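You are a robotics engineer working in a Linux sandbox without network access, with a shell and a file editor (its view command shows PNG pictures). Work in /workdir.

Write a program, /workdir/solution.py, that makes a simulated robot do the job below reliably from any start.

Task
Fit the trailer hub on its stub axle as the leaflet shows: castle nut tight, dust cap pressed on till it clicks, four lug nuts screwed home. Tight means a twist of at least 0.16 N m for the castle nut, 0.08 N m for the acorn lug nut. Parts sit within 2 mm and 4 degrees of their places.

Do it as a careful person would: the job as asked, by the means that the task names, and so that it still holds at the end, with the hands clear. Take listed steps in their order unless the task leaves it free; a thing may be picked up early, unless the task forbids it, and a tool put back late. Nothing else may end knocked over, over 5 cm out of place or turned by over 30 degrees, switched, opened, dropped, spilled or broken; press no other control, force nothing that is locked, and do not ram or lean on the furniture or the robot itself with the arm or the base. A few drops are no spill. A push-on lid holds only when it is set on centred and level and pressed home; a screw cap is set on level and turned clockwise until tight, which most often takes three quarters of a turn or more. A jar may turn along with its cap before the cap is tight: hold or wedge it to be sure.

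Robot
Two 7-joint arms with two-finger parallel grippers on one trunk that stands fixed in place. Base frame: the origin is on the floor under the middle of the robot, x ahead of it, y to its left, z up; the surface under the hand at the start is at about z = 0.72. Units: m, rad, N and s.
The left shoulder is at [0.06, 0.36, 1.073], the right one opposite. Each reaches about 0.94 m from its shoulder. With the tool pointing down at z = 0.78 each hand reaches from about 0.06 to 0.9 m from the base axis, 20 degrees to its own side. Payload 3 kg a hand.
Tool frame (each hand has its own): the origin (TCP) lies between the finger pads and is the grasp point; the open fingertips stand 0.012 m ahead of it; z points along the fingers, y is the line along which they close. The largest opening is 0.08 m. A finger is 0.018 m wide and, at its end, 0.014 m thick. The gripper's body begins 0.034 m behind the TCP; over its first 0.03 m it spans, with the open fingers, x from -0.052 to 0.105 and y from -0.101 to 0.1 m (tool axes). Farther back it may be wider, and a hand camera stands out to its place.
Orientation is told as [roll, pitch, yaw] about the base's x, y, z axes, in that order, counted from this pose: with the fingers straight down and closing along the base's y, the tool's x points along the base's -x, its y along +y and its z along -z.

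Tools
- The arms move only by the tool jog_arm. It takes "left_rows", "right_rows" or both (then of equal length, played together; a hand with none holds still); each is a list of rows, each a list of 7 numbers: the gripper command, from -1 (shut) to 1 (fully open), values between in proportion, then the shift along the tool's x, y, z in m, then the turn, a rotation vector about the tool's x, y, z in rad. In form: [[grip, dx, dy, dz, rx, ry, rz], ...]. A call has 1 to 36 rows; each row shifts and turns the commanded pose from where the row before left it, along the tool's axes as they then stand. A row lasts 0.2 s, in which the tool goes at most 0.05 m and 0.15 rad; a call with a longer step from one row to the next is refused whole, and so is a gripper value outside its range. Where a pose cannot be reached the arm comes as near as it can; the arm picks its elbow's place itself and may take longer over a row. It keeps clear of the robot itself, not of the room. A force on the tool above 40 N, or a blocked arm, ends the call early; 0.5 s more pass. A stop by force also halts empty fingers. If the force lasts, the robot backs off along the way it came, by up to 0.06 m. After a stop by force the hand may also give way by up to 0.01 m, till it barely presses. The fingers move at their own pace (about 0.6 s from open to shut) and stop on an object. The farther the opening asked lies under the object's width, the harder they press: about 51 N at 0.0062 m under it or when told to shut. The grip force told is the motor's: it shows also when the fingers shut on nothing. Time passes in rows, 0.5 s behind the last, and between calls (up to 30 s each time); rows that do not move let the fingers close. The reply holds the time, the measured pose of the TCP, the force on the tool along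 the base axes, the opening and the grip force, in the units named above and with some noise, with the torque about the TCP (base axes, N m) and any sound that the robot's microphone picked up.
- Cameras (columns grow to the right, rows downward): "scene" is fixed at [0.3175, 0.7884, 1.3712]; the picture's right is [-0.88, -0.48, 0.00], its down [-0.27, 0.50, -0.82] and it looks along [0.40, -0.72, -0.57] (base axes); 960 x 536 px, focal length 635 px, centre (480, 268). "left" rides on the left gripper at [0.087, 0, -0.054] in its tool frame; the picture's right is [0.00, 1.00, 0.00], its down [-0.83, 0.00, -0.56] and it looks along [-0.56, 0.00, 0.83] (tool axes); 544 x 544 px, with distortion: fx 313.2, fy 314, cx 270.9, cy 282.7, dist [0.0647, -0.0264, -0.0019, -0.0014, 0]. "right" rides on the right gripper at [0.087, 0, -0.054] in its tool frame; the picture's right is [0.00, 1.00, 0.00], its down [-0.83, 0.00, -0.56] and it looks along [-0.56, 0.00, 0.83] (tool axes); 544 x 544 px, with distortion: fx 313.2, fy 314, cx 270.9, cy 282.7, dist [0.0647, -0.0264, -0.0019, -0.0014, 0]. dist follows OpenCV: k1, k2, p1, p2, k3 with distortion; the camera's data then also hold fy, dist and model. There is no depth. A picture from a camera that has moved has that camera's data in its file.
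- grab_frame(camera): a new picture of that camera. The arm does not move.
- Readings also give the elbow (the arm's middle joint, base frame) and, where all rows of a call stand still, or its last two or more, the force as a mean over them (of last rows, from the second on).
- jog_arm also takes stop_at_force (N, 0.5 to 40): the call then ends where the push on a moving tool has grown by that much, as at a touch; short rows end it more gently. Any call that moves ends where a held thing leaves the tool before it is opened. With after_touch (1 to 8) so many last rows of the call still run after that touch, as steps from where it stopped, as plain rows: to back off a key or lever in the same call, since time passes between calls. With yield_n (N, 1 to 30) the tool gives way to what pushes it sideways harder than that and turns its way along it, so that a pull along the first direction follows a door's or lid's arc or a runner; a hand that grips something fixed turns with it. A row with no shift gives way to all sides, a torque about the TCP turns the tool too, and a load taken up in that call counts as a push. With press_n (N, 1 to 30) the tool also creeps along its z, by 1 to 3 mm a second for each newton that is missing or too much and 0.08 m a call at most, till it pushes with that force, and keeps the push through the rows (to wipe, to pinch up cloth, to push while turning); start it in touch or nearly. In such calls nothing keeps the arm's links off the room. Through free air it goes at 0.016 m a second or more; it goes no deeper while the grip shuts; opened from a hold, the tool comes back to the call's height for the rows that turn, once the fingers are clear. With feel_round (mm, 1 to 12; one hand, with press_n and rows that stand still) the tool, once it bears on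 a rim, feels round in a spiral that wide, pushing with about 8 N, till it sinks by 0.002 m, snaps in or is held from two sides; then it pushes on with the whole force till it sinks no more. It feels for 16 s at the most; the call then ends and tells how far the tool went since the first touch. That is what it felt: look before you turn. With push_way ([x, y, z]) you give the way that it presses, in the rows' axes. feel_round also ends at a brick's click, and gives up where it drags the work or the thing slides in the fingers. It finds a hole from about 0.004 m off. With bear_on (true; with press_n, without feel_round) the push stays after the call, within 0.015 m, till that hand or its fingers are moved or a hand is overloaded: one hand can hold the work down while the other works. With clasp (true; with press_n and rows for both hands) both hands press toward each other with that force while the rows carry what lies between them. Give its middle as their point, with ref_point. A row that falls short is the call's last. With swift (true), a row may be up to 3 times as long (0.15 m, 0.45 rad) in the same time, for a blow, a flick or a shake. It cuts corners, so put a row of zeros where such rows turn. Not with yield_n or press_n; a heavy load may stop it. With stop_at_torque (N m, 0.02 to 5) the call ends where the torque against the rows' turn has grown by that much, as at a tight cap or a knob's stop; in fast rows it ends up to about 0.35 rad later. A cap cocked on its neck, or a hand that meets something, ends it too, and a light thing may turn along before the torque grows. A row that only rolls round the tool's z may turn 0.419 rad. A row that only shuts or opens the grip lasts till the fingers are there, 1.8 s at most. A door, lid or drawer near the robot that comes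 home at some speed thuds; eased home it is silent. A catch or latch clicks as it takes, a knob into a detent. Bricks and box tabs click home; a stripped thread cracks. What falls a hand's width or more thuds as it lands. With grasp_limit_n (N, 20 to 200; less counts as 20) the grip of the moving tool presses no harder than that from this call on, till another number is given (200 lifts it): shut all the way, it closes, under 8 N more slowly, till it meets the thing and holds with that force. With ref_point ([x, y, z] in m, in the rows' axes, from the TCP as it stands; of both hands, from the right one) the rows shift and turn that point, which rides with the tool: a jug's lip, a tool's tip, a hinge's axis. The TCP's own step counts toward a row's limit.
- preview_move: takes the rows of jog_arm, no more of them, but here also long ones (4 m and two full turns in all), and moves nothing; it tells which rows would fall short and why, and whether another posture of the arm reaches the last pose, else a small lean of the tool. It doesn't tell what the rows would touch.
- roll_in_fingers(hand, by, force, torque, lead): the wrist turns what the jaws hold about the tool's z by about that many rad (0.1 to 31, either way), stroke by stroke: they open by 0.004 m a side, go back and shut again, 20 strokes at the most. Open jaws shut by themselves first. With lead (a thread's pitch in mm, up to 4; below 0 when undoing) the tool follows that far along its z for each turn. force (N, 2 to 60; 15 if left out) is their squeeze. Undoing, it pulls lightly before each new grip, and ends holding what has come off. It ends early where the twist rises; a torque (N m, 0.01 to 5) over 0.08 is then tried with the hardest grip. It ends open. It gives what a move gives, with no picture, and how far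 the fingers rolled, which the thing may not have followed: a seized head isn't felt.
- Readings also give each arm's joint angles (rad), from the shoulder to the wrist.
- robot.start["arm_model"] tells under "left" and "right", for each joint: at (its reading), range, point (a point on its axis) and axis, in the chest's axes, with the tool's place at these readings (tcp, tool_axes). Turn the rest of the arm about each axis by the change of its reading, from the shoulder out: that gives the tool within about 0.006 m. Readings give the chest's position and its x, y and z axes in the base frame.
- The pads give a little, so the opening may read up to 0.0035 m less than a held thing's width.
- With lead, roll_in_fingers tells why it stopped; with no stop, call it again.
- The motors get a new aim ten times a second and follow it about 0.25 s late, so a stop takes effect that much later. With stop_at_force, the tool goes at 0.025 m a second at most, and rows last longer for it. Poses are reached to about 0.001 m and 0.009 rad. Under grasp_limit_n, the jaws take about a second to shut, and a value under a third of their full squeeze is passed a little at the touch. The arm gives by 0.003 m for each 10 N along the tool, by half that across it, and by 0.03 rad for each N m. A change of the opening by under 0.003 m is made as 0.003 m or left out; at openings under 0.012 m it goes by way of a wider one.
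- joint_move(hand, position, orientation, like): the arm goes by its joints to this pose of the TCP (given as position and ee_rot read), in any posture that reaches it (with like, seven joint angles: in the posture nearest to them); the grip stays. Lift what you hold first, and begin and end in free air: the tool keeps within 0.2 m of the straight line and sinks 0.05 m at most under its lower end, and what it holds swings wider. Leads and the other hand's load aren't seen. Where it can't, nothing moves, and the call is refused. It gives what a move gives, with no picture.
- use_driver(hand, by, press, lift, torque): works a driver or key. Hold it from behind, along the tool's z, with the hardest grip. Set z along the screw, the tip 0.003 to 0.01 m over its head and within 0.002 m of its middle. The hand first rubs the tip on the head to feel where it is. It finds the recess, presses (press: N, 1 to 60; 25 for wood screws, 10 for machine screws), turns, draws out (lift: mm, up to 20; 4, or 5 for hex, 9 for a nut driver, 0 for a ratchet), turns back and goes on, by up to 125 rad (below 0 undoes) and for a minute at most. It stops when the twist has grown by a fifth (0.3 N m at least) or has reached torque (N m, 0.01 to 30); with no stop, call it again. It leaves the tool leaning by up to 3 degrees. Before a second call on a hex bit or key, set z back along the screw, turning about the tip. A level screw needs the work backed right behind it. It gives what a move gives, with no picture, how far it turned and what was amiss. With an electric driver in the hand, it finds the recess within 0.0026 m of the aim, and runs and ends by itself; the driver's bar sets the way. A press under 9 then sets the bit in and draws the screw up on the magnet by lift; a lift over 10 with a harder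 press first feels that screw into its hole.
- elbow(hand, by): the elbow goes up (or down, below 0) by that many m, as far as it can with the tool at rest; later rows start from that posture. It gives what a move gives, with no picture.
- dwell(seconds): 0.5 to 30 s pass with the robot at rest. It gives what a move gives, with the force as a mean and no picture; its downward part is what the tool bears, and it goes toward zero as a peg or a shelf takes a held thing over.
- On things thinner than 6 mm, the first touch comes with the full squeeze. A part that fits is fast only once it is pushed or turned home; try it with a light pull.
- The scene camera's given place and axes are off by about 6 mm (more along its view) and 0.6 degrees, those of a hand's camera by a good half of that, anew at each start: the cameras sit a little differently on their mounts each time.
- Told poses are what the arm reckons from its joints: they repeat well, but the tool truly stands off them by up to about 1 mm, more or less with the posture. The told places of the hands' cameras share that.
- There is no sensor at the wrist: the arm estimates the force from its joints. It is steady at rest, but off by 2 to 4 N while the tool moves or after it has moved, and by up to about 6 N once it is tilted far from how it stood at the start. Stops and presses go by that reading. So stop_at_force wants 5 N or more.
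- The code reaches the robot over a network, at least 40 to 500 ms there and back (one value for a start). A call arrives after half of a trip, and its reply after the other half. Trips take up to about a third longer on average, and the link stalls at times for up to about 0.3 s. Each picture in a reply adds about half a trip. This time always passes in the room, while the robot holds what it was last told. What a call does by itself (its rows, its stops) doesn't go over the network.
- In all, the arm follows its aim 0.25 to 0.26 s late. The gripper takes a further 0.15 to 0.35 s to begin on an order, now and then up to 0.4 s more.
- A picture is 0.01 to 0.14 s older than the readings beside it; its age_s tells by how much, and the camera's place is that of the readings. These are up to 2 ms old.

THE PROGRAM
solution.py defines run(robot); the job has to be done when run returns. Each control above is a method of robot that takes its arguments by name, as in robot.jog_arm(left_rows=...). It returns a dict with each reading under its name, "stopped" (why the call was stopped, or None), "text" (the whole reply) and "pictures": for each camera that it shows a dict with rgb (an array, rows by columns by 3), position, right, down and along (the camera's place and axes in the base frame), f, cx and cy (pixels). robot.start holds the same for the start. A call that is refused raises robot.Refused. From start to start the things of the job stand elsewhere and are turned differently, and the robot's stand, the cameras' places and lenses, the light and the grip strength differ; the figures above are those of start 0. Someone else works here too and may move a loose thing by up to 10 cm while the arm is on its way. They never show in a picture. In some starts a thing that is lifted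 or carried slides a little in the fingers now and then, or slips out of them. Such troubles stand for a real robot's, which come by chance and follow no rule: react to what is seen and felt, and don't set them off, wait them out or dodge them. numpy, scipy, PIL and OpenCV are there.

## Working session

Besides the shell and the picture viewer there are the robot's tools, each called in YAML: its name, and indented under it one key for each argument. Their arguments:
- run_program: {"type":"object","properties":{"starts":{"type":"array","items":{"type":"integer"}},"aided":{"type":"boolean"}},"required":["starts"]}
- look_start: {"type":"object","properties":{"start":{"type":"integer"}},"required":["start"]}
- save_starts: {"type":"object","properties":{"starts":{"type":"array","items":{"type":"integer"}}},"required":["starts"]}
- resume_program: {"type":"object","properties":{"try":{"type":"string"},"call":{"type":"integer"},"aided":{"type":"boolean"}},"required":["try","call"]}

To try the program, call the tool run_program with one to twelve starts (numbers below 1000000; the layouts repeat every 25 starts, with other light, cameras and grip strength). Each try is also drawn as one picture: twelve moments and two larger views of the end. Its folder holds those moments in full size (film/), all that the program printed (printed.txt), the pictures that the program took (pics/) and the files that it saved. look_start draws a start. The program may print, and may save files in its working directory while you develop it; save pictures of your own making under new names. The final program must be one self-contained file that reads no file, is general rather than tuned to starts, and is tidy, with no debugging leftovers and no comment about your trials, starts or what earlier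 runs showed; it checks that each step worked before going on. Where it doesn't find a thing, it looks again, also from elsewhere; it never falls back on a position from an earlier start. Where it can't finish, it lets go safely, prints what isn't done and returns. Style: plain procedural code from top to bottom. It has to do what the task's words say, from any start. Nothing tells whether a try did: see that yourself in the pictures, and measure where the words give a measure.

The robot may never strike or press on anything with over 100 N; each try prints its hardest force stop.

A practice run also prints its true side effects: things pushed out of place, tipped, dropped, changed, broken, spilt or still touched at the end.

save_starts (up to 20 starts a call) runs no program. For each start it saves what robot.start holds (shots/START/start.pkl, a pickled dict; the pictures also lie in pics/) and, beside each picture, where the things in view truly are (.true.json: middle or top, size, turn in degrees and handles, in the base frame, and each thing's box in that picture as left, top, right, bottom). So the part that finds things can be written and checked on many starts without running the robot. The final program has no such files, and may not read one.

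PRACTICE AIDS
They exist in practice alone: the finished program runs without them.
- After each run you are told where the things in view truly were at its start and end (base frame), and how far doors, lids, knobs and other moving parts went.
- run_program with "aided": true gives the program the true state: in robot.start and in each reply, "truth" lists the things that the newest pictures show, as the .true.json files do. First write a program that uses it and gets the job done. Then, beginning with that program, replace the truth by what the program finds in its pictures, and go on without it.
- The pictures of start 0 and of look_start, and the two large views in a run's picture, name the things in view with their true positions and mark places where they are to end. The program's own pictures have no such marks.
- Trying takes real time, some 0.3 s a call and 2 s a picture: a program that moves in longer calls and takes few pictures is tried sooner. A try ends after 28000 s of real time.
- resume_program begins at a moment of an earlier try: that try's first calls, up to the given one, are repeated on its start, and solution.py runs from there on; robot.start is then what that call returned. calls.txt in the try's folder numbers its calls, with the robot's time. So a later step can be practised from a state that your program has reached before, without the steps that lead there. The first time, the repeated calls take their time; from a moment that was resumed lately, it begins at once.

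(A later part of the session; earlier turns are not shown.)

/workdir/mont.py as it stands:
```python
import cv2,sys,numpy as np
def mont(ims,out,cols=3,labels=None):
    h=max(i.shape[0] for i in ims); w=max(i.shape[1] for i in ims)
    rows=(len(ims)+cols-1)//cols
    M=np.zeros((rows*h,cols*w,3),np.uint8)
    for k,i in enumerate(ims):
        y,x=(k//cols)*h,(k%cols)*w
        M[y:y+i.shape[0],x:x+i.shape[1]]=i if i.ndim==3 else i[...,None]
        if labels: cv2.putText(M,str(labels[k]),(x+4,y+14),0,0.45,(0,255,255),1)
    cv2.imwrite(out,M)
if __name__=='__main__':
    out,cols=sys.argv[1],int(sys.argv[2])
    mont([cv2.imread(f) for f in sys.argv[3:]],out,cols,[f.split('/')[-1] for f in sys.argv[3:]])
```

View /workdir/v/a.png

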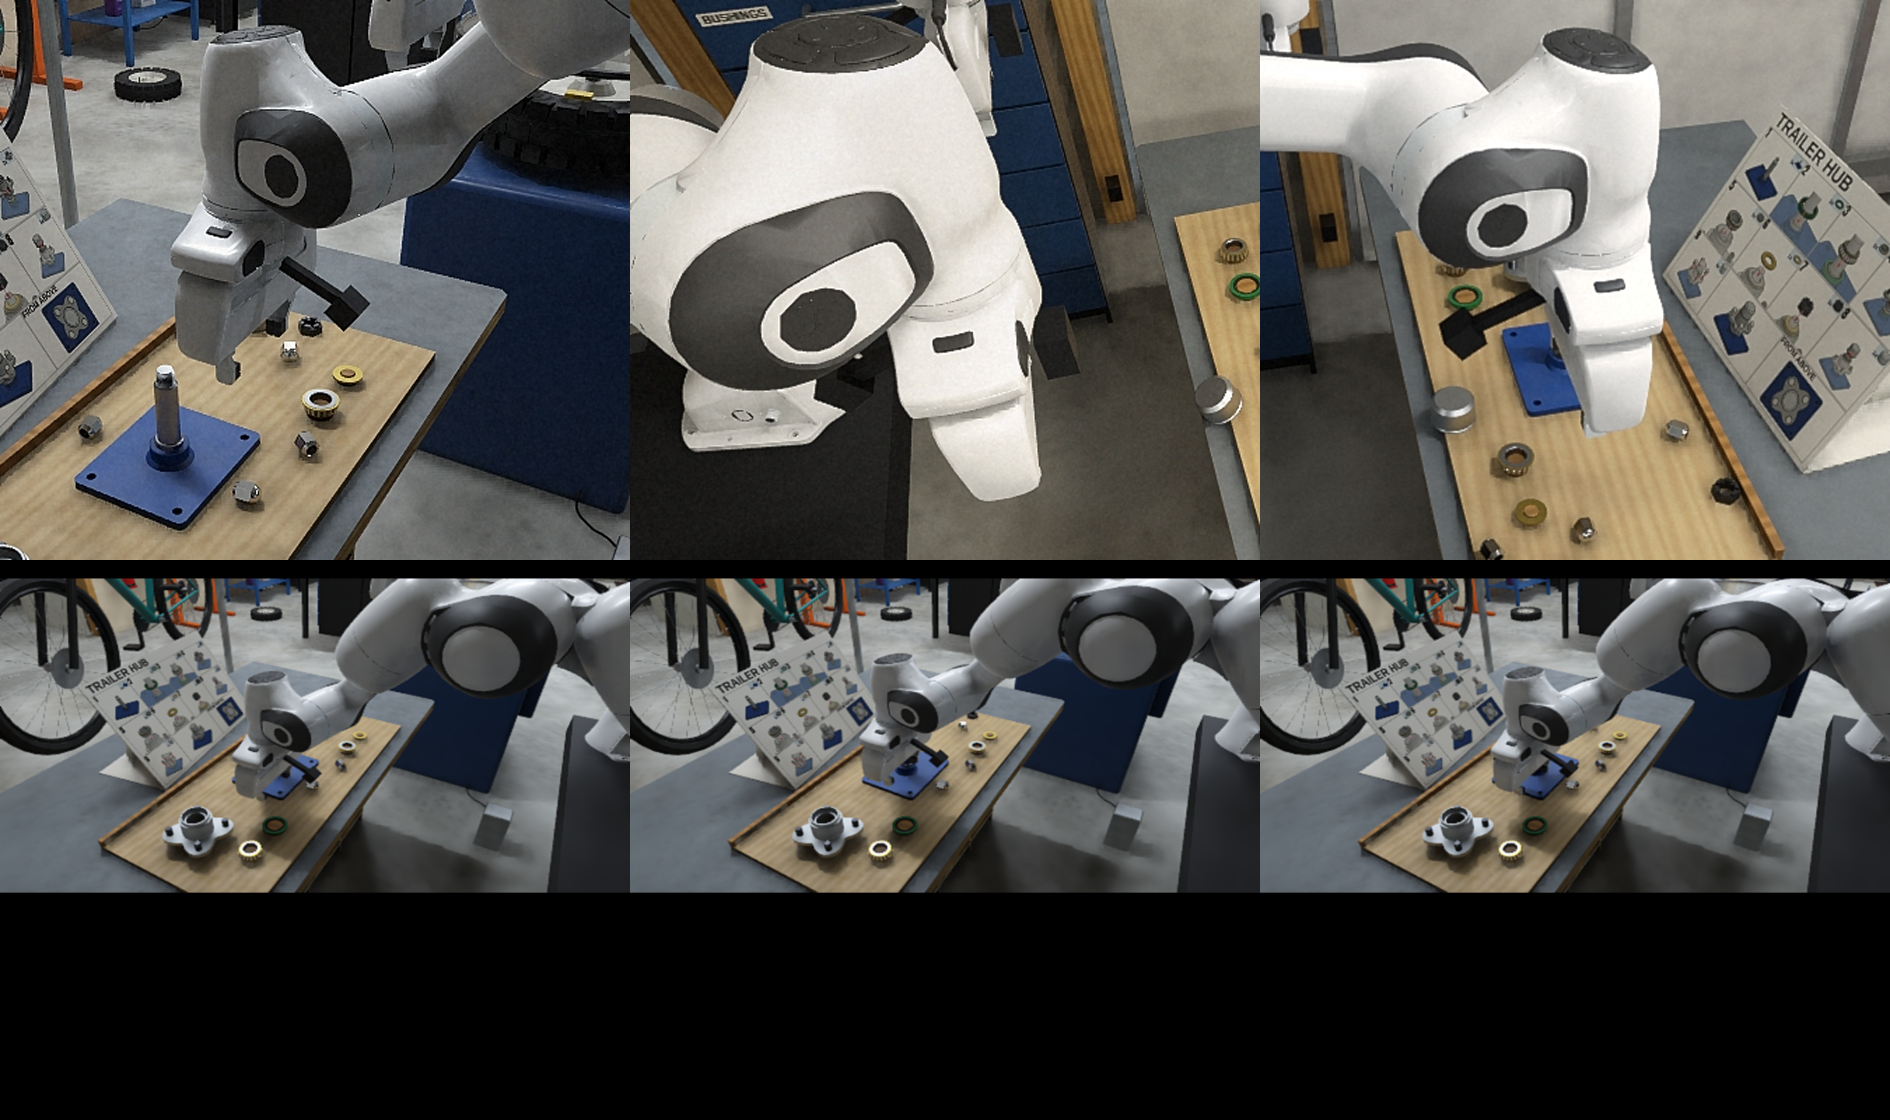

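```bash
cd /workdir; python3 -c "
import cv2,numpy as np,json
from mont import mont
ims=[];lab=[]
for s in range(40):
    o=[]
    for c in ('left','right'):
        i=cv2.imread(f'shots/{s}/pics/000_{c}.png'); g=cv2.cvtColor(i,cv2.COLOR_BGR2GRAY).astype(np.float32)
        def G(sg):
            b=cv2.GaussianBlur(g,(0,0),sg); return np.hypot(cv2.Sobel(b,-1,1,0),cv2.Sobel(b,-1,0,1))
        a,b=G(0.7),G(2.0); m=a>np.percentile(a,99.5)
        j=json.load(open(f'shots/{s}/pics/000_{c}.json'))
        o.append('%s sharp %.2f mean %3d noise %.1f'%(c[0],np.median(a[m]/b[m]),g.mean(),1.48*np.median(np.abs(g-cv2.blur(g,(3,3))))))
        if s<12: ims.append(cv2.resize(i,(320,320),interpolation=cv2.INTER_AREA)); lab.append(f'{s}{c[0]}')
    print(s,*o, j['f'],j['fy'],j['cx'],j['cy'],j['dist'])
mont(ims,'v/a.png',6,lab)
"
```

```text
0 l sharp 1.68 mean  72 noise 0.7 r sharp 1.72 mean 105 noise 1.0 313.2 314.0 270.9 282.7 [0.0647, -0.0264, -0.0019, -0.0014, 0]
1 l sharp 2.20 mean  98 noise 1.0 r sharp 1.91 mean 121 noise 1.5 313.2 314.0 270.9 282.7 [0.0647, -0.0264, -0.0019, -0.0014, 0]
2 l sharp 1.75 mean 133 noise 1.0 r sharp 1.97 mean 120 noise 0.8 313.2 314.0 270.9 282.7 [0.0647, -0.0264, -0.0019, -0.0014, 0]
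3 l sharp 1.96 mean  94 noise 1.2 r sharp 1.93 mean  92 noise 0.8 313.2 314.0 270.9 282.7 [0.0647, -0.0264, -0.0019, -0.0014, 0]
4 l sharp 1.78 mean 114 noise 1.3 r sharp 2.18 mean 111 noise 1.2 313.2 314.0 270.9 282.7 [0.0647, -0.0264, -0.0019, -0.0014, 0]
5 l sharp 2.14 mean  95 noise 1.6 r sharp 1.77 mean 132 noise 0.8 313.2 314.0 270.9 282.7 [0.0647, -0.0264, -0.0019, -0.0014, 0]
6 l sharp 2.11 mean  94 noise 1.5 r sharp 1.91 mean  98 noise 1.8 313.2 314.0 270.9 282.7 [0.0647, -0.0264, -0.0019, -0.0014, 0]
7 l sharp 1.91 mean 105 noise 1.5 r sharp 1.89 mean 121 noise 1.5 313.2 314.0 270.9 282.7 [0.0647, -0.0264, -0.0019, -0.0014, 0]
8 l sharp 2.15 mean  83 noise 0.8 r sharp 2.10 mean 106 noise 0.8 313.2 314.0 270.9 282.7 [0.0647, -0.0264, -0.0019, -0.0014, 0]
9 l sharp 2.11 mean 101 noise 1.2 r sharp 1.73 mean 112 noise 1.6 313.2 314.0 270.9 282.7 [0.0647, -0.0264, -0.0019, -0.0014, 0]
10 l sharp 2.04 mean  93 noise 0.8 r sharp 1.94 mean 114 noise 1.0 313.2 314.0 270.9 282.7 [0.0647, -0.0264, -0.0019, -0.0014, 0]
11 l sharp 2.28 mean 110 noise 1.6 r sharp 1.89 mean  88 noise 1.0 313.2 314.0 270.9 282.7 [0.0647, -0.0264, -0.0019, -0.0014, 0]
12 l sharp 1.94 mean 111 noise 1.5 r sharp 1.72 mean 117 noise 2.1 313.2 314.0 270.9 282.7 [0.0647, -0.0264, -0.0019, -0.0014, 0]
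13 l sharp 1.92 mean 109 noise 1.6 r sharp 2.00 mean 127 noise 1.5 313.2 314.0 270.9 282.7 [0.0647, -0.0264, -0.0019, -0.0014, 0]
14 l sharp 1.95 mean  99 noise 2.0 r sharp 2.05 mean 100 noise 1.0 313.2 314.0 270.9 282.7 [0.0647, -0.0264, -0.0019, -0.0014, 0]
15 l sharp 1.96 mean  91 noise 1.5 r sharp 1.92 mean  91 noise 1.0 313.2 314.0 270.9 282.7 [0.0647, -0.0264, -0.0019, -0.0014, 0]
16 l sharp 2.00 mean 107 noise 2.1 r sharp 2.21 mean 117 noise 1.5 313.2 314.0 270.9 282.7 [0.0647, -0.0264, -0.0019, -0.0014, 0]
17 l sharp 1.91 mean  88 noise 2.1 r sharp 1.74 mean 112 noise 0.8 313.2 314.0 270.9 282.7 [0.0647, -0.0264, -0.0019, -0.0014, 0]
18 l sharp 2.09 mean  89 noise 1.5 r sharp 1.99 mean 100 noise 0.8 313.2 314.0 270.9 282.7 [0.0647, -0.0264, -0.0019, -0.0014, 0]
19 l sharp 2.08 mean 104 noise 2.0 r sharp 2.17 mean 118 noise 1.2 313.2 314.0 270.9 282.7 [0.0647, -0.0264, -0.0019, -0.0014, 0]
20 l sharp 1.94 mean 116 noise 1.5 r sharp 1.65 mean  88 noise 0.8 313.2 314.0 270.9 282.7 [0.0647, -0.0264, -0.0019, -0.0014, 0]
21 l sharp 1.98 mean 143 noise 1.2 r sharp 2.02 mean 122 noise 0.8 313.2 314.0 270.9 282.7 [0.0647, -0.0264, -0.0019, -0.0014, 0]
22 l sharp 2.17 mean 113 noise 1.2 r sharp 1.92 mean  99 noise 1.2 313.2 314.0 270.9 282.7 [0.0647, -0.0264, -0.0019, -0.0014, 0]
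23 l sharp 1.91 mean 116 noise 0.8 r sharp 2.06 mean 128 noise 1.3 313.2 314.0 270.9 282.7 [0.0647, -0.0264, -0.0019, -0.0014, 0]
24 l sharp 1.86 mean 105 noise 1.2 r sharp 2.02 mean 133 noise 2.0 313.2 314.0 270.9 282.7 [0.0647, -0.0264, -0.0019, -0.0014, 0]
25 l sharp 1.99 mean  99 noise 1.0 r sharp 1.87 mean 126 noise 1.0 313.2 314.0 270.9 282.7 [0.0647, -0.0264, -0.0019, -0.0014, 0]
26 l sharp 1.85 mean  96 noise 1.8 r sharp 1.95 mean  95 noise 1.6 313.2 314.0 270.9 282.7 [0.0647, -0.0264, -0.0019, -0.0014, 0]
27 l sharp 2.00 mean  98 noise 0.8 r sharp 1.69 mean 131 noise 0.8 313.2 314.0 270.9 282.7 [0.0647, -0.0264, -0.0019, -0.0014, 0]
28 l sharp 2.10 mean 115 noise 1.0 r sharp 2.01 mean 103 noise 2.1 313.2 314.0 270.9 282.7 [0.0647, -0.0264, -0.0019, -0.0014, 0]
29 l sharp 2.24 mean 105 noise 0.8 r sharp 1.88 mean 140 noise 0.8 313.2 314.0 270.9 282.7 [0.0647, -0.0264, -0.0019, -0.0014, 0]
30 l sharp 2.43 mean 111 noise 1.2 r sharp 1.90 mean 103 noise 1.2 313.2 314.0 270.9 282.7 [0.0647, -0.0264, -0.0019, -0.0014, 0]
31 l sharp 2.04 mean 106 noise 1.5 r sharp 2.08 mean 119 noise 0.8 313.2 314.0 270.9 282.7 [0.0647, -0.0264, -0.0019, -0.0014, 0]
32 l sharp 2.10 mean 110 noise 1.2 r sharp 2.04 mean 105 noise 1.2 313.2 314.0 270.9 282.7 [0.0647, -0.0264, -0.0019, -0.0014, 0]
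33 l sharp 2.18 mean  88 noise 1.0 r sharp 2.04 mean 102 noise 1.0 313.2 314.0 270.9 282.7 [0.0647, -0.0264, -0.0019, -0.0014, 0]
34 l sharp 2.01 mean 101 noise 0.8 r sharp 1.93 mean  89 noise 1.8 313.2 314.0 270.9 282.7 [0.0647, -0.0264, -0.0019, -0.0014, 0]
35 l sharp 1.83 mean  90 noise 0.8 r sharp 1.70 mean 106 noise 1.2 313.2 314.0 270.9 282.7 [0.0647, -0.0264, -0.0019, -0.0014, 0]
36 l sharp 2.32 mean 129 noise 1.2 r sharp 1.84 mean  98 noise 0.8 313.2 314.0 270.9 282.7 [0.0647, -0.0264, -0.0019, -0.0014, 0]
37 l sharp 1.75 mean 119 noise 2.0 r sharp 2.04 mean 109 noise 1.5 313.2 314.0 270.9 282.7 [0.0647, -0.0264, -0.0019, -0.0014, 0]
38 l sharp 2.03 mean 112 noise 1.0 r sharp 1.84 mean 105 noise 1.0 313.2 314.0 270.9 282.7 [0.0647, -0.0264, -0.0019, -0.0014, 0]
39 l sharp 1.96 mean  95 noise 1.6 r sharp 1.94 mean  91 noise 0.8 313.2 314.0 270.9 282.7 [0.0647, -0.0264, -0.0019, -0.0014, 0]
```

View /workdir/v/a.png

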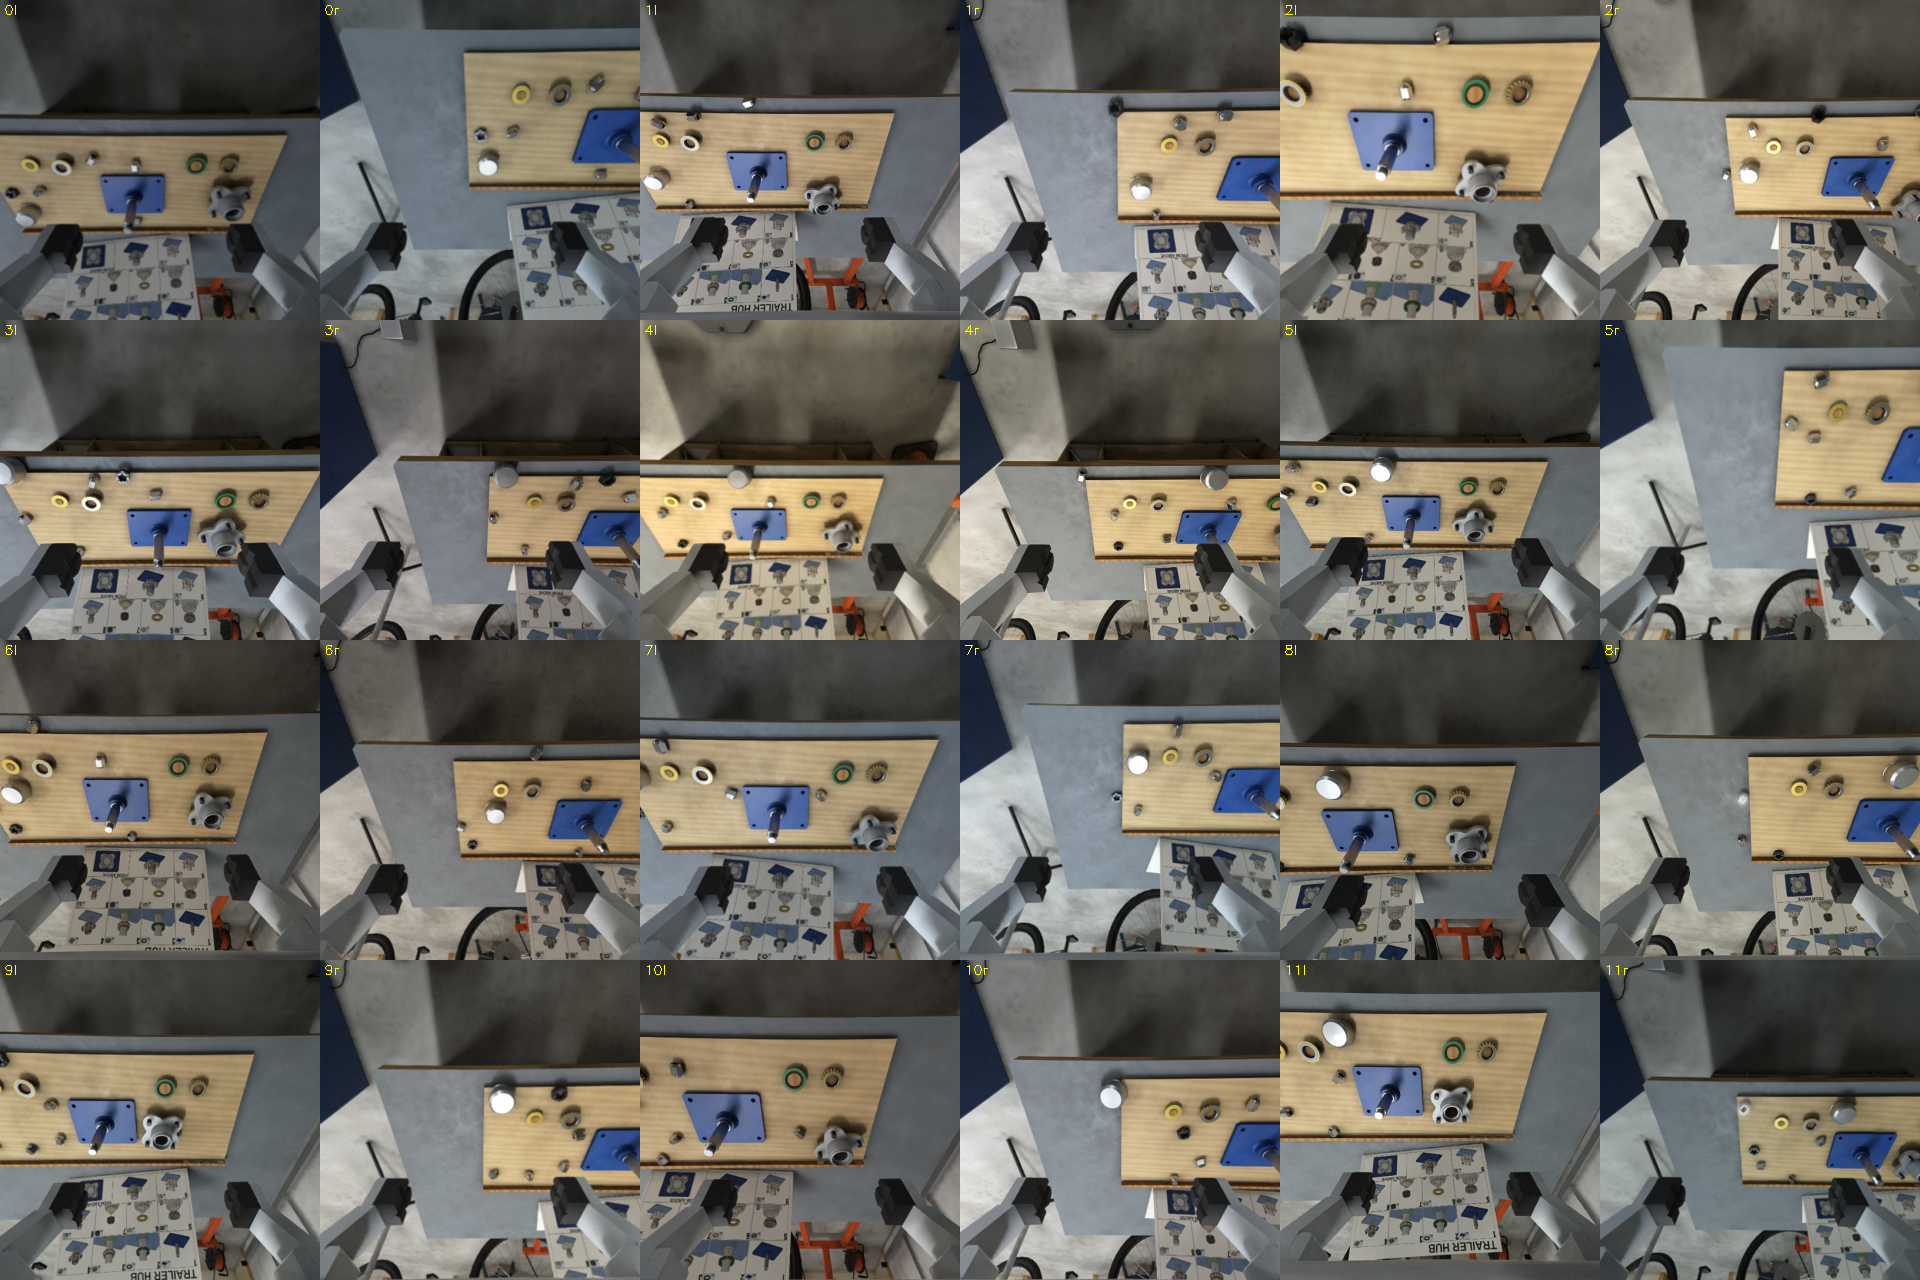

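```bash
cd /workdir; cat > base.py <<'E'
import numpy as np, time, pickle, os, sys
from scipy.spatial.transform import Rotation as Rot
np.set_printoptions(precision=4,suppress=True,linewidth=200)
R0=np.diag([-1.,1,-1]); UP=np.array([0,0,1.])
def rot(rpy): return Rot.from_euler('xyz',rpy).as_matrix()@R0
def rv(v): return Rot.from_rotvec(v).as_matrix()
def pose(r,h): return np.array(r[h+'_position']),rot(r[h+'_ee_rot'])
def tool(yaw,pitch=0.,roll=0.):
    "pitch>0: tool points toward its -x side (outward at yaw 0, camera down)"
    return rv([0,0,yaw])@rv([0,-pitch,0])@rv([roll,0,0])@R0
def split(R,h):
    z=R[:,2]; ax=np.cross(-UP,z); s=np.linalg.norm(ax)
    t=ax/max(s,1e-9)*np.arctan2(s,-z[2])
    M=rv(t).T@R@R0
    yaw=np.arctan2(M[1,0],M[0,0])
    mid=-0.785 if h=='left' else 0.785
    return t,(yaw-mid+np.pi)%(2*np.pi)-np.pi+mid
def path(h,p,R,p1,R1,step,ang):
    t0,y0=split(R,h); t1,y1=split(R1,h)
    n=max(1,int(np.ceil(max(np.linalg.norm(p1-p)/step,np.hypot(np.linalg.norm(t1-t0),y1-y0)/ang))))
    return [(p+(p1-p)*k/n, rv(t0+(t1-t0)*k/n)@rv([0,0,y0+(y1-y0)*k/n])@R0) for k in range(1,n+1)]
CAM=np.array([0.087,0,-0.054]); CAX=np.array([-0.5631,0,0.8264])
class X:
    def __init__(s,robot):
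        s.robot=robot; s.r=robot.start; s.verbose=True; s.n=0
        s.cmd={h:pose(s.r,h) for h in('left','right')}
        s.g={h:(1 if s.r[h+'_grip_force']<5 and s.r[h+'_width']>0.075 else -1 if s.r[h+'_grip_force']>5 else s.r[h+'_width']/0.04-1) for h in s.cmd}
        s.truth=s.r.get('truth')
    def pose(s,h): return pose(s.r,h)
    def note(s,h,tag):
        r=s.r
        if s.verbose: print(s.n,tag,h[0],r[h+'_position'],r[h+'_ee_rot'],'F',r[h+'_force'],'T',r[h+'_ft_torque'],'w',r[h+'_width'],r[h+'_grip_force'],(r['stopped'] or '')[:70],r['clock'],s.extra())
    def extra(s):
        return [l for l in s.r['text'].split('\n') if not l.startswith(('left_','right_','clock','chest','left joints allow','right joints allow','stopped'))] or ''
    def call(s,name,h,**k):
        s.n+=1; s.r=getattr(s.robot,name)(**k); s.cmd[h]=s.pose(h); s.note(h,name); return s.r
    def follow(s,h,poses,tag='go',grips=None,**k):
        for i in range(0,len(poses),36):
            p,R=s.cmd[h]; rows=[]
            for j,(p1,R1) in enumerate(poses[i:i+36]):
                rows.append([float(v) for v in [s.g[h] if grips is None else grips[i+j],*(R.T@(p1-p)),*Rot.from_matrix(R.T@R1).as_rotvec()]]); p,R=p1,R1
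            s.n+=1; s.r=s.robot.jog_arm(**{h+'_rows':rows},**k)
            pm,Rm=s.pose(h)
            bad=s.r['stopped'] or 'out of reach' in s.r['text']
            s.cmd[h]=(pm,Rm) if bad or 'press_n' in k or 'yield_n' in k else (p,R)
            if bad: break
        s.note(h,tag); return s.r
    def go(s,h,p1,R=None,g=None,step=0.04,ang=0.14,tag='go',**k):
        p,Rn=s.cmd[h]
        R=Rn if R is None else np.array(R,float)
        if R.ndim==1: R=tool(*R)
        if g is not None: s.g[h]=g
        return s.follow(h,path(h,p,Rn,np.array(p1,float),R,step,ang),tag,**k)
    def by(s,h,d,**k): return s.go(h,s.cmd[h][0]+np.array(d),**k)
    def settle(s,h,p1,R=None,tol=0.0005):
        for i in range(3):
            e=np.array(p1)-s.pose(h)[0]
            if np.linalg.norm(e)<tol: break
            s.go(h,s.cmd[h][0]+e*0.8,tag='settle')
    def grip(s,h,g,**k):
        s.g[h]=g
        return s.follow(h,[s.cmd[h]],'grip',**k)
    def open(s,h,w,**k): return s.grip(h,w/0.04-1,**k)
    def snap(s,h,show=()):
        s.n+=1; q=s.robot.grab_frame(camera=h)
        if q.get('truth'):
            s.truth=q['truth']; T=s.truth['things'] if isinstance(s.truth,dict) else s.truth
            for t in T:
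                if any(n in t['name'] for n in show): print('   true',t['name'],t['centre'],t['yaw'],t['tilt'],t['foot_top_z'])
        return q
    def look(s,h,target,dist,yaw,pitch=0.,roll=0.,safe=None,**k):
        R=tool(yaw,pitch,roll); p=np.array(target)-R@(CAM+dist*CAX)
        if safe:
            q=s.cmd[h][0]
            if q[2]<safe: s.go(h,[q[0],q[1],safe])
            s.go(h,[p[0],p[1],max(safe,p[2])],R)
        s.go(h,p,R); return s.snap(h,**k)
E
cat > solution.py <<'E'
import sys
sys.path.insert(0,'/workdir')
from base import *
def run(robot):
    x=X(robot); h='left'; x.verbose=False
    A=np.array([0.765,0.17,0.76])
    x.go('right',[0.45,-0.45,1.05],[0,0,0])
    for yaw,pitch,d in [(0,0,0.27),(0.8,0,0.27),(1.5,0.0,0.27),(0,-0.3,0.28),(-0.8,0,0.27),(-1.6,0,0.27),(-2.4,-0.3,0.27),(-3.0,-0.3,0.27),(0,0.4,0.27),(0,0.8,0.27)]:
        x.look(h,A,d,yaw,pitch); x.note(h,'cal')
    x.look(h,[0.765,0.17,0.80],0.17,0,0.8); x.note(h,'axle')
    x.look(h,[0.765,0.17,0.845],0.125,0,0.8); x.note(h,'axle')
    x.go(h,[0.66,0.2,0.92],[0,0.3,0])
    H=[0.787,0.359,0.775]
    for yaw,pitch,d in [(0,0.0,0.19),(0,0.4,0.185),(0,0.75,0.175),(-0.8,0.0,0.19),(0.5,0,0.19),(0,-0.3,0.23)]:
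        x.look(h,H,d,yaw,pitch,safe=0.9); x.note(h,'hub')
    for T in ([0.66,0.335,0.745],[0.66,0.415,0.747],[0.66,0.005,0.747],[0.601,0.107,0.755],[0.604,-0.12,0.742],[0.66,-0.075,0.742]):
      for k,(yaw,pitch,d) in enumerate([(0,-0.3,0.155),(0,0.0,0.14),(0,0.3,0.135)]):
        x.look(h,T,d,yaw-(0.5 if T[1]<0.05 else 0),pitch,safe=0.88 if k==0 else None); x.note(h,'part')
    x.go(h,[0.6,0.0,0.95],[0,0,0]); x.go(h,[0.5,0.4,1.0],[0,0,0])
    h='right'
    for yaw,pitch,d in [(0.6,0,0.3),(1.3,0.3,0.3),(0.6,0.5,0.3),(0,0.3,0.3)]:
        x.look(h,A,d,yaw,pitch); x.note(h,'cal')
    for T in ([0.715,-0.116,0.742],[0.685,-0.171,0.742]):
      for k,(yaw,pitch,d) in enumerate([(0,0,0.14),(1.5,0.0,0.14),(-1.2,0.2,0.14)]):
        x.look(h,T,d,yaw,pitch,safe=0.88); x.note(h,'part')
    x.look(h,[0.895,-0.093,0.74],0.17,0.3,0.3,safe=0.88); x.note(h,'castle')
E
```

```text
(no output)
```

run_program:
  starts: [30]

```text
start 30: the program ran to its end; ended at 147 s after 133 calls; force stops 0; side effects: none; picture: runs/005_start30/film.png
truly, at the start (base frame, m): grease seal middle [0.66, 0.335, 0.743], turned -90.0 degrees; taper bearing middle [0.66, 0.415, 0.747], turned -90.0 degrees; taper bearing middle [0.66, 0.005, 0.747], turned -90.0 degrees; alloy trailer hub middle [0.787, 0.359, 0.77], turned -48.0 degrees; spindle washer middle [0.66, -0.075, 0.741], turned -90.0 degrees; castle nut middle [0.895, -0.093, 0.739], turned 89.0 degrees; dust cap middle [0.601, 0.107, 0.75], turned 30.0 degrees; acorn lug nut middle [0.715, -0.116, 0.742], turned 1.0 degrees; acorn lug nut middle [0.685, -0.171, 0.742], turned 146.0 degrees; acorn lug nut middle [0.87, 0.014, 0.742], turned -131.0 degrees; acorn lug nut middle [0.604, -0.12, 0.742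], turned -161.0 degrees; stub axle middle [0.765, 0.17, 0.795], turned -90.0 degrees; trailer hub board middle [0.755, 0.17, 0.734], turned -90.0 degrees
truly, at the end (base frame, m): grease seal middle [0.66, 0.335, 0.743], turned -90.0 degrees; taper bearing middle [0.66, 0.415, 0.747], turned -90.0 degrees; taper bearing middle [0.66, 0.005, 0.747], turned -90.0 degrees; alloy trailer hub middle [0.787, 0.359, 0.77], turned -48.0 degrees; spindle washer middle [0.66, -0.075, 0.741], turned -90.0 degrees; castle nut middle [0.895, -0.093, 0.739], turned 89.0 degrees; acorn lug nut middle [0.715, -0.116, 0.742], turned 1.0 degrees; acorn lug nut middle [0.685, -0.171, 0.742], turned 146.0 degrees; acorn lug nut middle [0.87, 0.014, 0.742], turned -131.0 degrees; acorn lug nut middle [0.604, -0.12, 0.742], turned -161.0 degrees; stub axle middle [0.765, 0.17, 0.795], turned -90.0 degrees; trailer hub board middle [0.755, 0.17, 0.734], turned -90.0 degrees; trailer hub leaflet middle [1.08, 0.144, 0.853], turned -85.0 degrees
```

```bash
cd /workdir; D=$(ls -d runs/* | tail -1); echo $D; cat $D/printed.txt | grep -n "reach\|stop" | cut -c1-250; ls $D/pics/*.png | xargs -n1 basename | tr '\n' ' '
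```

```text
runs/005_start30
000_left.png 000_right.png 000_scene.png 003_left.png 006_left.png 008_left.png 010_left.png 013_left.png 015_left.png 017_left.png 020_left.png 023_left.png 025_left.png 027_left.png 029_left.png 034_left.png 039_left.png 043_left.png 048_left.png 053_left.png 057_left.png 061_left.png 063_left.png 065_left.png 070_left.png 072_left.png 074_left.png 079_left.png 081_left.png 083_left.png 088_left.png 090_left.png 092_left.png 097_left.png 100_left.png 102_left.png 107_left.png 109_left.png 111_left.png 116_right.png 119_right.png 121_right.png 123_right.png 127_right.png 132_right.png 137_right.png 141_right.png 146_right.png 151_right.png 155_right.png 
```

```bash
cd /workdir; cat > geo.py <<'E'
import numpy as np, cv2, json, glob
from scipy.spatial.transform import Rotation as Rot
from scipy.optimize import least_squares
np.set_printoptions(precision=4,suppress=True,linewidth=200)
def load(f):
    j=json.load(open(f[:-4]+'.json')); j={k:(np.array(v) if isinstance(v,list) else v) for k,v in j.items()}
    j['rgb']=cv2.imread(f)[...,::-1].copy(); j['name']=f.split('/')[-1][:-4]; return j
def camera(pic,corr=np.zeros(6)):
    R=np.array([pic['right'],pic['down'],pic['along']]).T
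    R=Rot.from_matrix(R).as_matrix()
    return pic['position']+R@corr[:3], R@Rot.from_rotvec(corr[3:]).as_matrix()
def project(pic,P,corr=np.zeros(6)):
    c,R=camera(pic,corr); Q=(np.asarray(P)-c)@R
    x,y=Q[...,0]/Q[...,2],Q[...,1]/Q[...,2]; r2=x*x+y*y
    k1,k2,p1,p2,_=pic['dist']; k=1+k1*r2+k2*r2*r2
    return np.stack([pic['cx']+pic['f']*(x*k+2*p1*x*y+p2*(r2+2*x*x)),pic['cy']+pic['fy']*(y*k+p1*(r2+2*y*y)+2*p2*x*y)],-1)
def warp(pic,o,ex,ey,nx,ny,corr=np.zeros(6)):
    P=np.array(o)+np.arange(nx)[None,:,None]*np.array(ex)+np.arange(ny)[:,None,None]*np.array(ey)
    uv=project(pic,P,corr).astype(np.float32)
    return cv2.remap(pic['rgb'],uv[...,0],uv[...,1],cv2.INTER_CUBIC)
E
cat > t1.py <<'E'
from geo import *
from mont import mont
import pickle
fs=sorted(glob.glob('runs/005_start30/pics/*.png'))
out={}
for hand in ('left','right'):
  pics=[load(f) for f in fs if hand in f]
  pics=pics[:11] if hand=='left' else pics[:5]
  obs=[];ims=[]
  for p in pics:
    for sx in(-1,1):
      for sy in (-1,1):
        P=np.array([0.765+sx*0.057,0.17+sy*0.072,0.74]); uv=project(p,P)
        if not(20<uv[0]<524 and 20<uv[1]<370): continue
        s=0.0002;n=131
        w=warp(p,P-[s*65,s*65,0],[s,0,0],[0,s,0],n,n).astype(np.float32)
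        b=cv2.GaussianBlur(w[...,2],(0,0),2)
        k=np.zeros((61,61),np.float32); rr=np.hypot(*np.mgrid[-30:31,-30:31])
        k[rr<20]=-1/(rr<20).sum(); k[(rr>23)&(rr<30)]=1/((rr>23)&(rr<30)).sum()
        r=cv2.filter2D(b,-1,k)[25:-25,25:-25]; iy,ix=np.unravel_index(r.argmax(),r.shape); ix+=25;iy+=25
        yy,xx=np.mgrid[:n,:n]; d=np.hypot(xx-ix,yy-iy); bg=np.median(b[(d>28)&(d<33)]); dk=np.median(b[d<12])
        m=np.clip((bg-b)/(bg-dk)*3-1,0,1)*(d<30)
        cx,cy=(m*xx).sum()/m.sum(),(m*yy).sum()/m.sum()
        Q=P+[(cx-65)*s,(cy-65)*s,0]
        if r.max()>15: obs.append((p,sx,sy,project(p,Q),np.sqrt(m.sum()/np.pi)*s))
        im=w.astype(np.uint8)[...,::-1].copy(); cv2.circle(im,(int(cx),int(cy)),2,(0,255,0)); ims.append(im)
  print('radius',np.median([o[4] for o in obs]))
  def res(v):
    c,s=np.cos(v[9]),np.sin(v[9])
    return np.concatenate([project(p,v[6:9]+[c*sx*v[10]-s*sy*v[11],s*sx*v[10]+c*sy*v[11],0],v[:6])-uv for p,sx,sy,uv,_ in obs])
  v=least_squares(res,np.r_[np.zeros(6),0.765,0.17,0.74,0,0.057,0.072],loss='soft_l1',f_scale=0.5,x_scale=0.001).x
  print(hand,v[:6],v[6:]*1000,np.round(np.hypot(*res(v).reshape(-1,2).T),1))
  out[hand]=v[:6]
  if hand=='left': mont(ims,'v/a.png',12)
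pickle.dump(out,open('corr30.pkl','wb'))
E
python3 t1.py
```

```text
radius 0.0050343117
left [ 0.0008  0.0049 -0.0023  0.0006  0.0008  0.0002] [765.8148 170.6395 744.6391   0.4102  54.9985  70.0033] [ 0.1  0.1  0.1  0.2  0.3  0.2  0.2  0.2  0.1  0.1  0.2 10.8  0.3  0.2  0.3  0.1  0.2  0.   0.2  0.3  0.   0.2  9.8  0.   0.3  0.1  0.3  0.3  0.1  0.4  0.2  0.3  0.2  0.   0.4  0.3  0.1  0.2  0.
  0.1  0.3  0.2  0.3  0.3]
radius 0.004640419
right [ 0.0003 -0.0008  0.0018  0.0013 -0.0008  0.0019] [766.0603 170.8899 742.4898   1.3665  54.8956  69.919 ] [0.  0.1 0.2 0.1 0.1 0.2 0.1 0.1 0.  0.1 0.1 0.2 0.1 0.  0.1 0.2 0.2]
```

View /workdir/v/a.png

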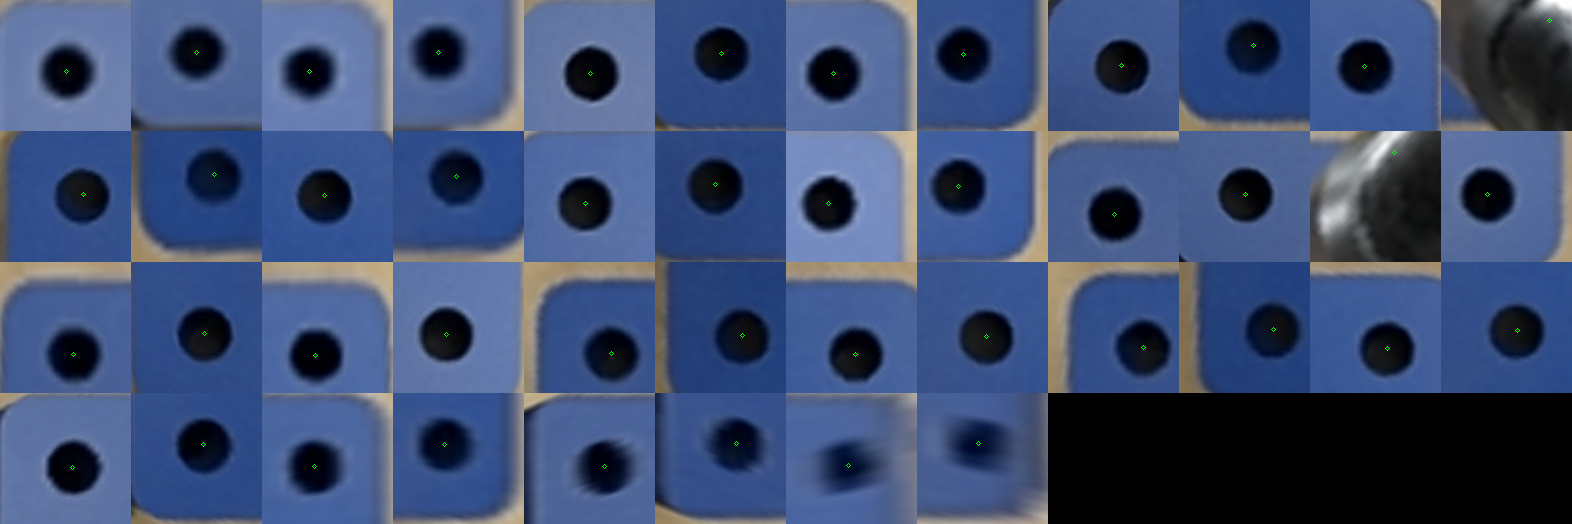

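```bash
cd /workdir; cat >> geo.py <<'E'
def side(pic,base,corr,rr=0.03,z0=0,z1=0.06,s=0.0001,grid=0.005):
    c,_=camera(pic,corr); d=c-base; d[2]=0; d/=np.linalg.norm(d); ex=np.cross([0,0,1],d)
    nx,ny=int(2*rr/s),int((z1-z0)/s)
    w=warp(pic,base-ex*rr+[0,0,z1],ex*s,[0,0,-s],nx,ny,corr)
    w=(255*(w/255.)**0.75).astype(np.uint8)[...,::-1].copy(); o=w.copy()
    for r in np.arange(-round(rr/grid),round(rr/grid)+1)*grid:
        x=int(round((r+rr)/s)); cv2.line(o,(x,0),(x,ny),(0,255,0),1); cv2.putText(w,'%d'%round(r*1000),(x,ny-4),0,0.35,(0,0,255))
    for z in np.arange(np.ceil(z0/grid),z1/grid)*grid:
        y=int(round((z1-z)/s)); cv2.line(o,(0,y),(nx,y),(0,255,0),1); cv2.putText(w,'%d'%round(z*1000),(0,y),0,0.35,(0,0,255))
    return cv2.addWeighted(w,0.75,o,0.25,0)
E
cat > t2.py <<'E'
from geo import *
from mont import mont
import pickle
C=pickle.load(open('corr30.pkl','rb'))['left']
L=lambda n: load(f'runs/005_start30/pics/{n:03d}_left.png')
o=np.array([0.0008,0.0006,0.0006])
A=np.array([0.765,0.17,0.732])+o; H=np.array([0.787,0.359,0.732])+o
ims=[side(L(27),A,C,0.03,0,0.135,0.00014),side(L(29),A,C,0.03,0.0,0.135,0.00014),side(L(43),H,C,0.065,-0.025,0.095,0.000125)]
h=max(i.shape[0] for i in ims)
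cv2.imwrite('v/a.png',np.hstack([np.pad(i,((0,h-i.shape[0]),(0,0),(0,0))) for i in ims]))
E
python3 t2.py
```

```text
(no output)
```

View /workdir/v/a.png

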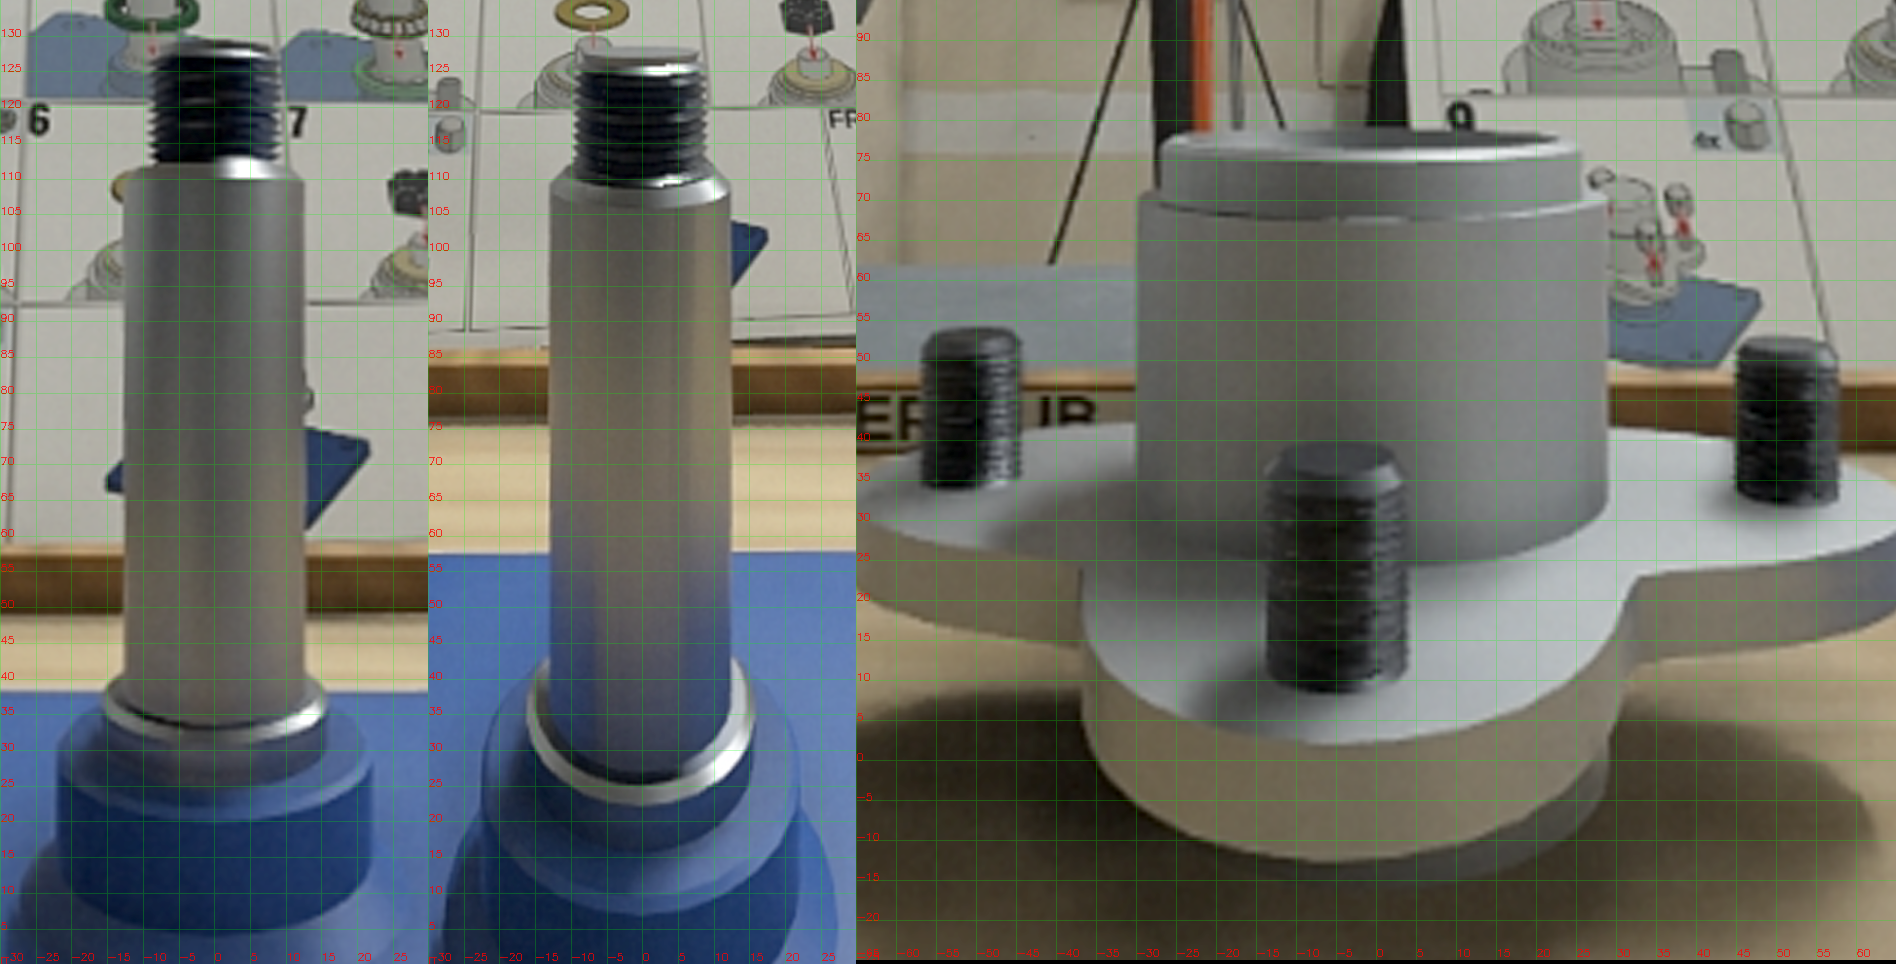

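```bash
cd /workdir; cat >> geo.py <<'E'
def top(pic,c,corr,rr=0.03,s=0.0001,yaw=0,grid=0.005):
    n=int(2*rr/s); ex=np.array([np.cos(yaw),np.sin(yaw),0]); ey=np.array([np.sin(yaw),-np.cos(yaw),0])
    w=warp(pic,np.array(c)-ex*rr-ey*rr,ex*s,ey*s,n,n,corr)
    w=(255*(w/255.)**0.75).astype(np.uint8)[...,::-1].copy(); o=w.copy()
    for r in np.arange(-round(rr/grid),round(rr/grid)+1)*grid:
        x=int(round((r+rr)/s)); cv2.line(o,(x,0),(x,n),(0,255,0),1); cv2.line(o,(0,x),(n,x),(0,255,0),1)
        cv2.putText(w,'%d'%round(r*1000),(x,n-4),0,0.35,(0,0,255)); cv2.putText(w,'%d'%round(r*1000),(0,x),0,0.35,(0,0,255))
    return cv2.addWeighted(w,0.75,o,0.25,0)
E
cat > t2.py <<'E'
from geo import *
from mont import mont
import pickle
CC=pickle.load(open('corr30.pkl','rb'));C=CC['left']
L=lambda n: load(f'runs/005_start30/pics/{n:03d}_left.png')
Rr=lambda n: load(f'runs/005_start30/pics/{n:03d}_right.png')
o=np.array([0.0008,0.0006,0.0006])
P=lambda x,y,z=0.732: np.array([x,y,z])+o
s=0.00013
ims=[top(L(61),P(.66,.335,.746),C,0.03,s),top(L(70),P(.66,.415,.754),C,0.03,s),side(L(74),P(.66,.415),C,0.03,-0.015,0.045,s),top(L(79),P(.66,.005,.754),C,0.03,s),
 side(L(83),P(.66,.005),C,0.03,-0.015,0.045,s),side(L(92),P(.601,.107),C,0.035,-0.02,0.05,s*7/6),top(L(88),P(.601,.107,0.767),C,0.03,s),top(L(107),P(.66,-.075,.743),C,0.03,s),
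 top(L(97),P(.604,-.12,.7425),C,0.02,s/1.5,np.radians(-161+90)),top(L(100),P(.604,-.12,.7425),C,0.02,s/1.5,np.radians(-161+90)),top(Rr(127),P(.715,-.116,.7425),CC['right'],0.02,s/1.5,np.radians(1+90)),top(L(57),P(.787,.359,.808),C,0.06,s*2)]
mont(ims,'v/a.png',4)
E
python3 t2.py
```

```text
(no output)
```

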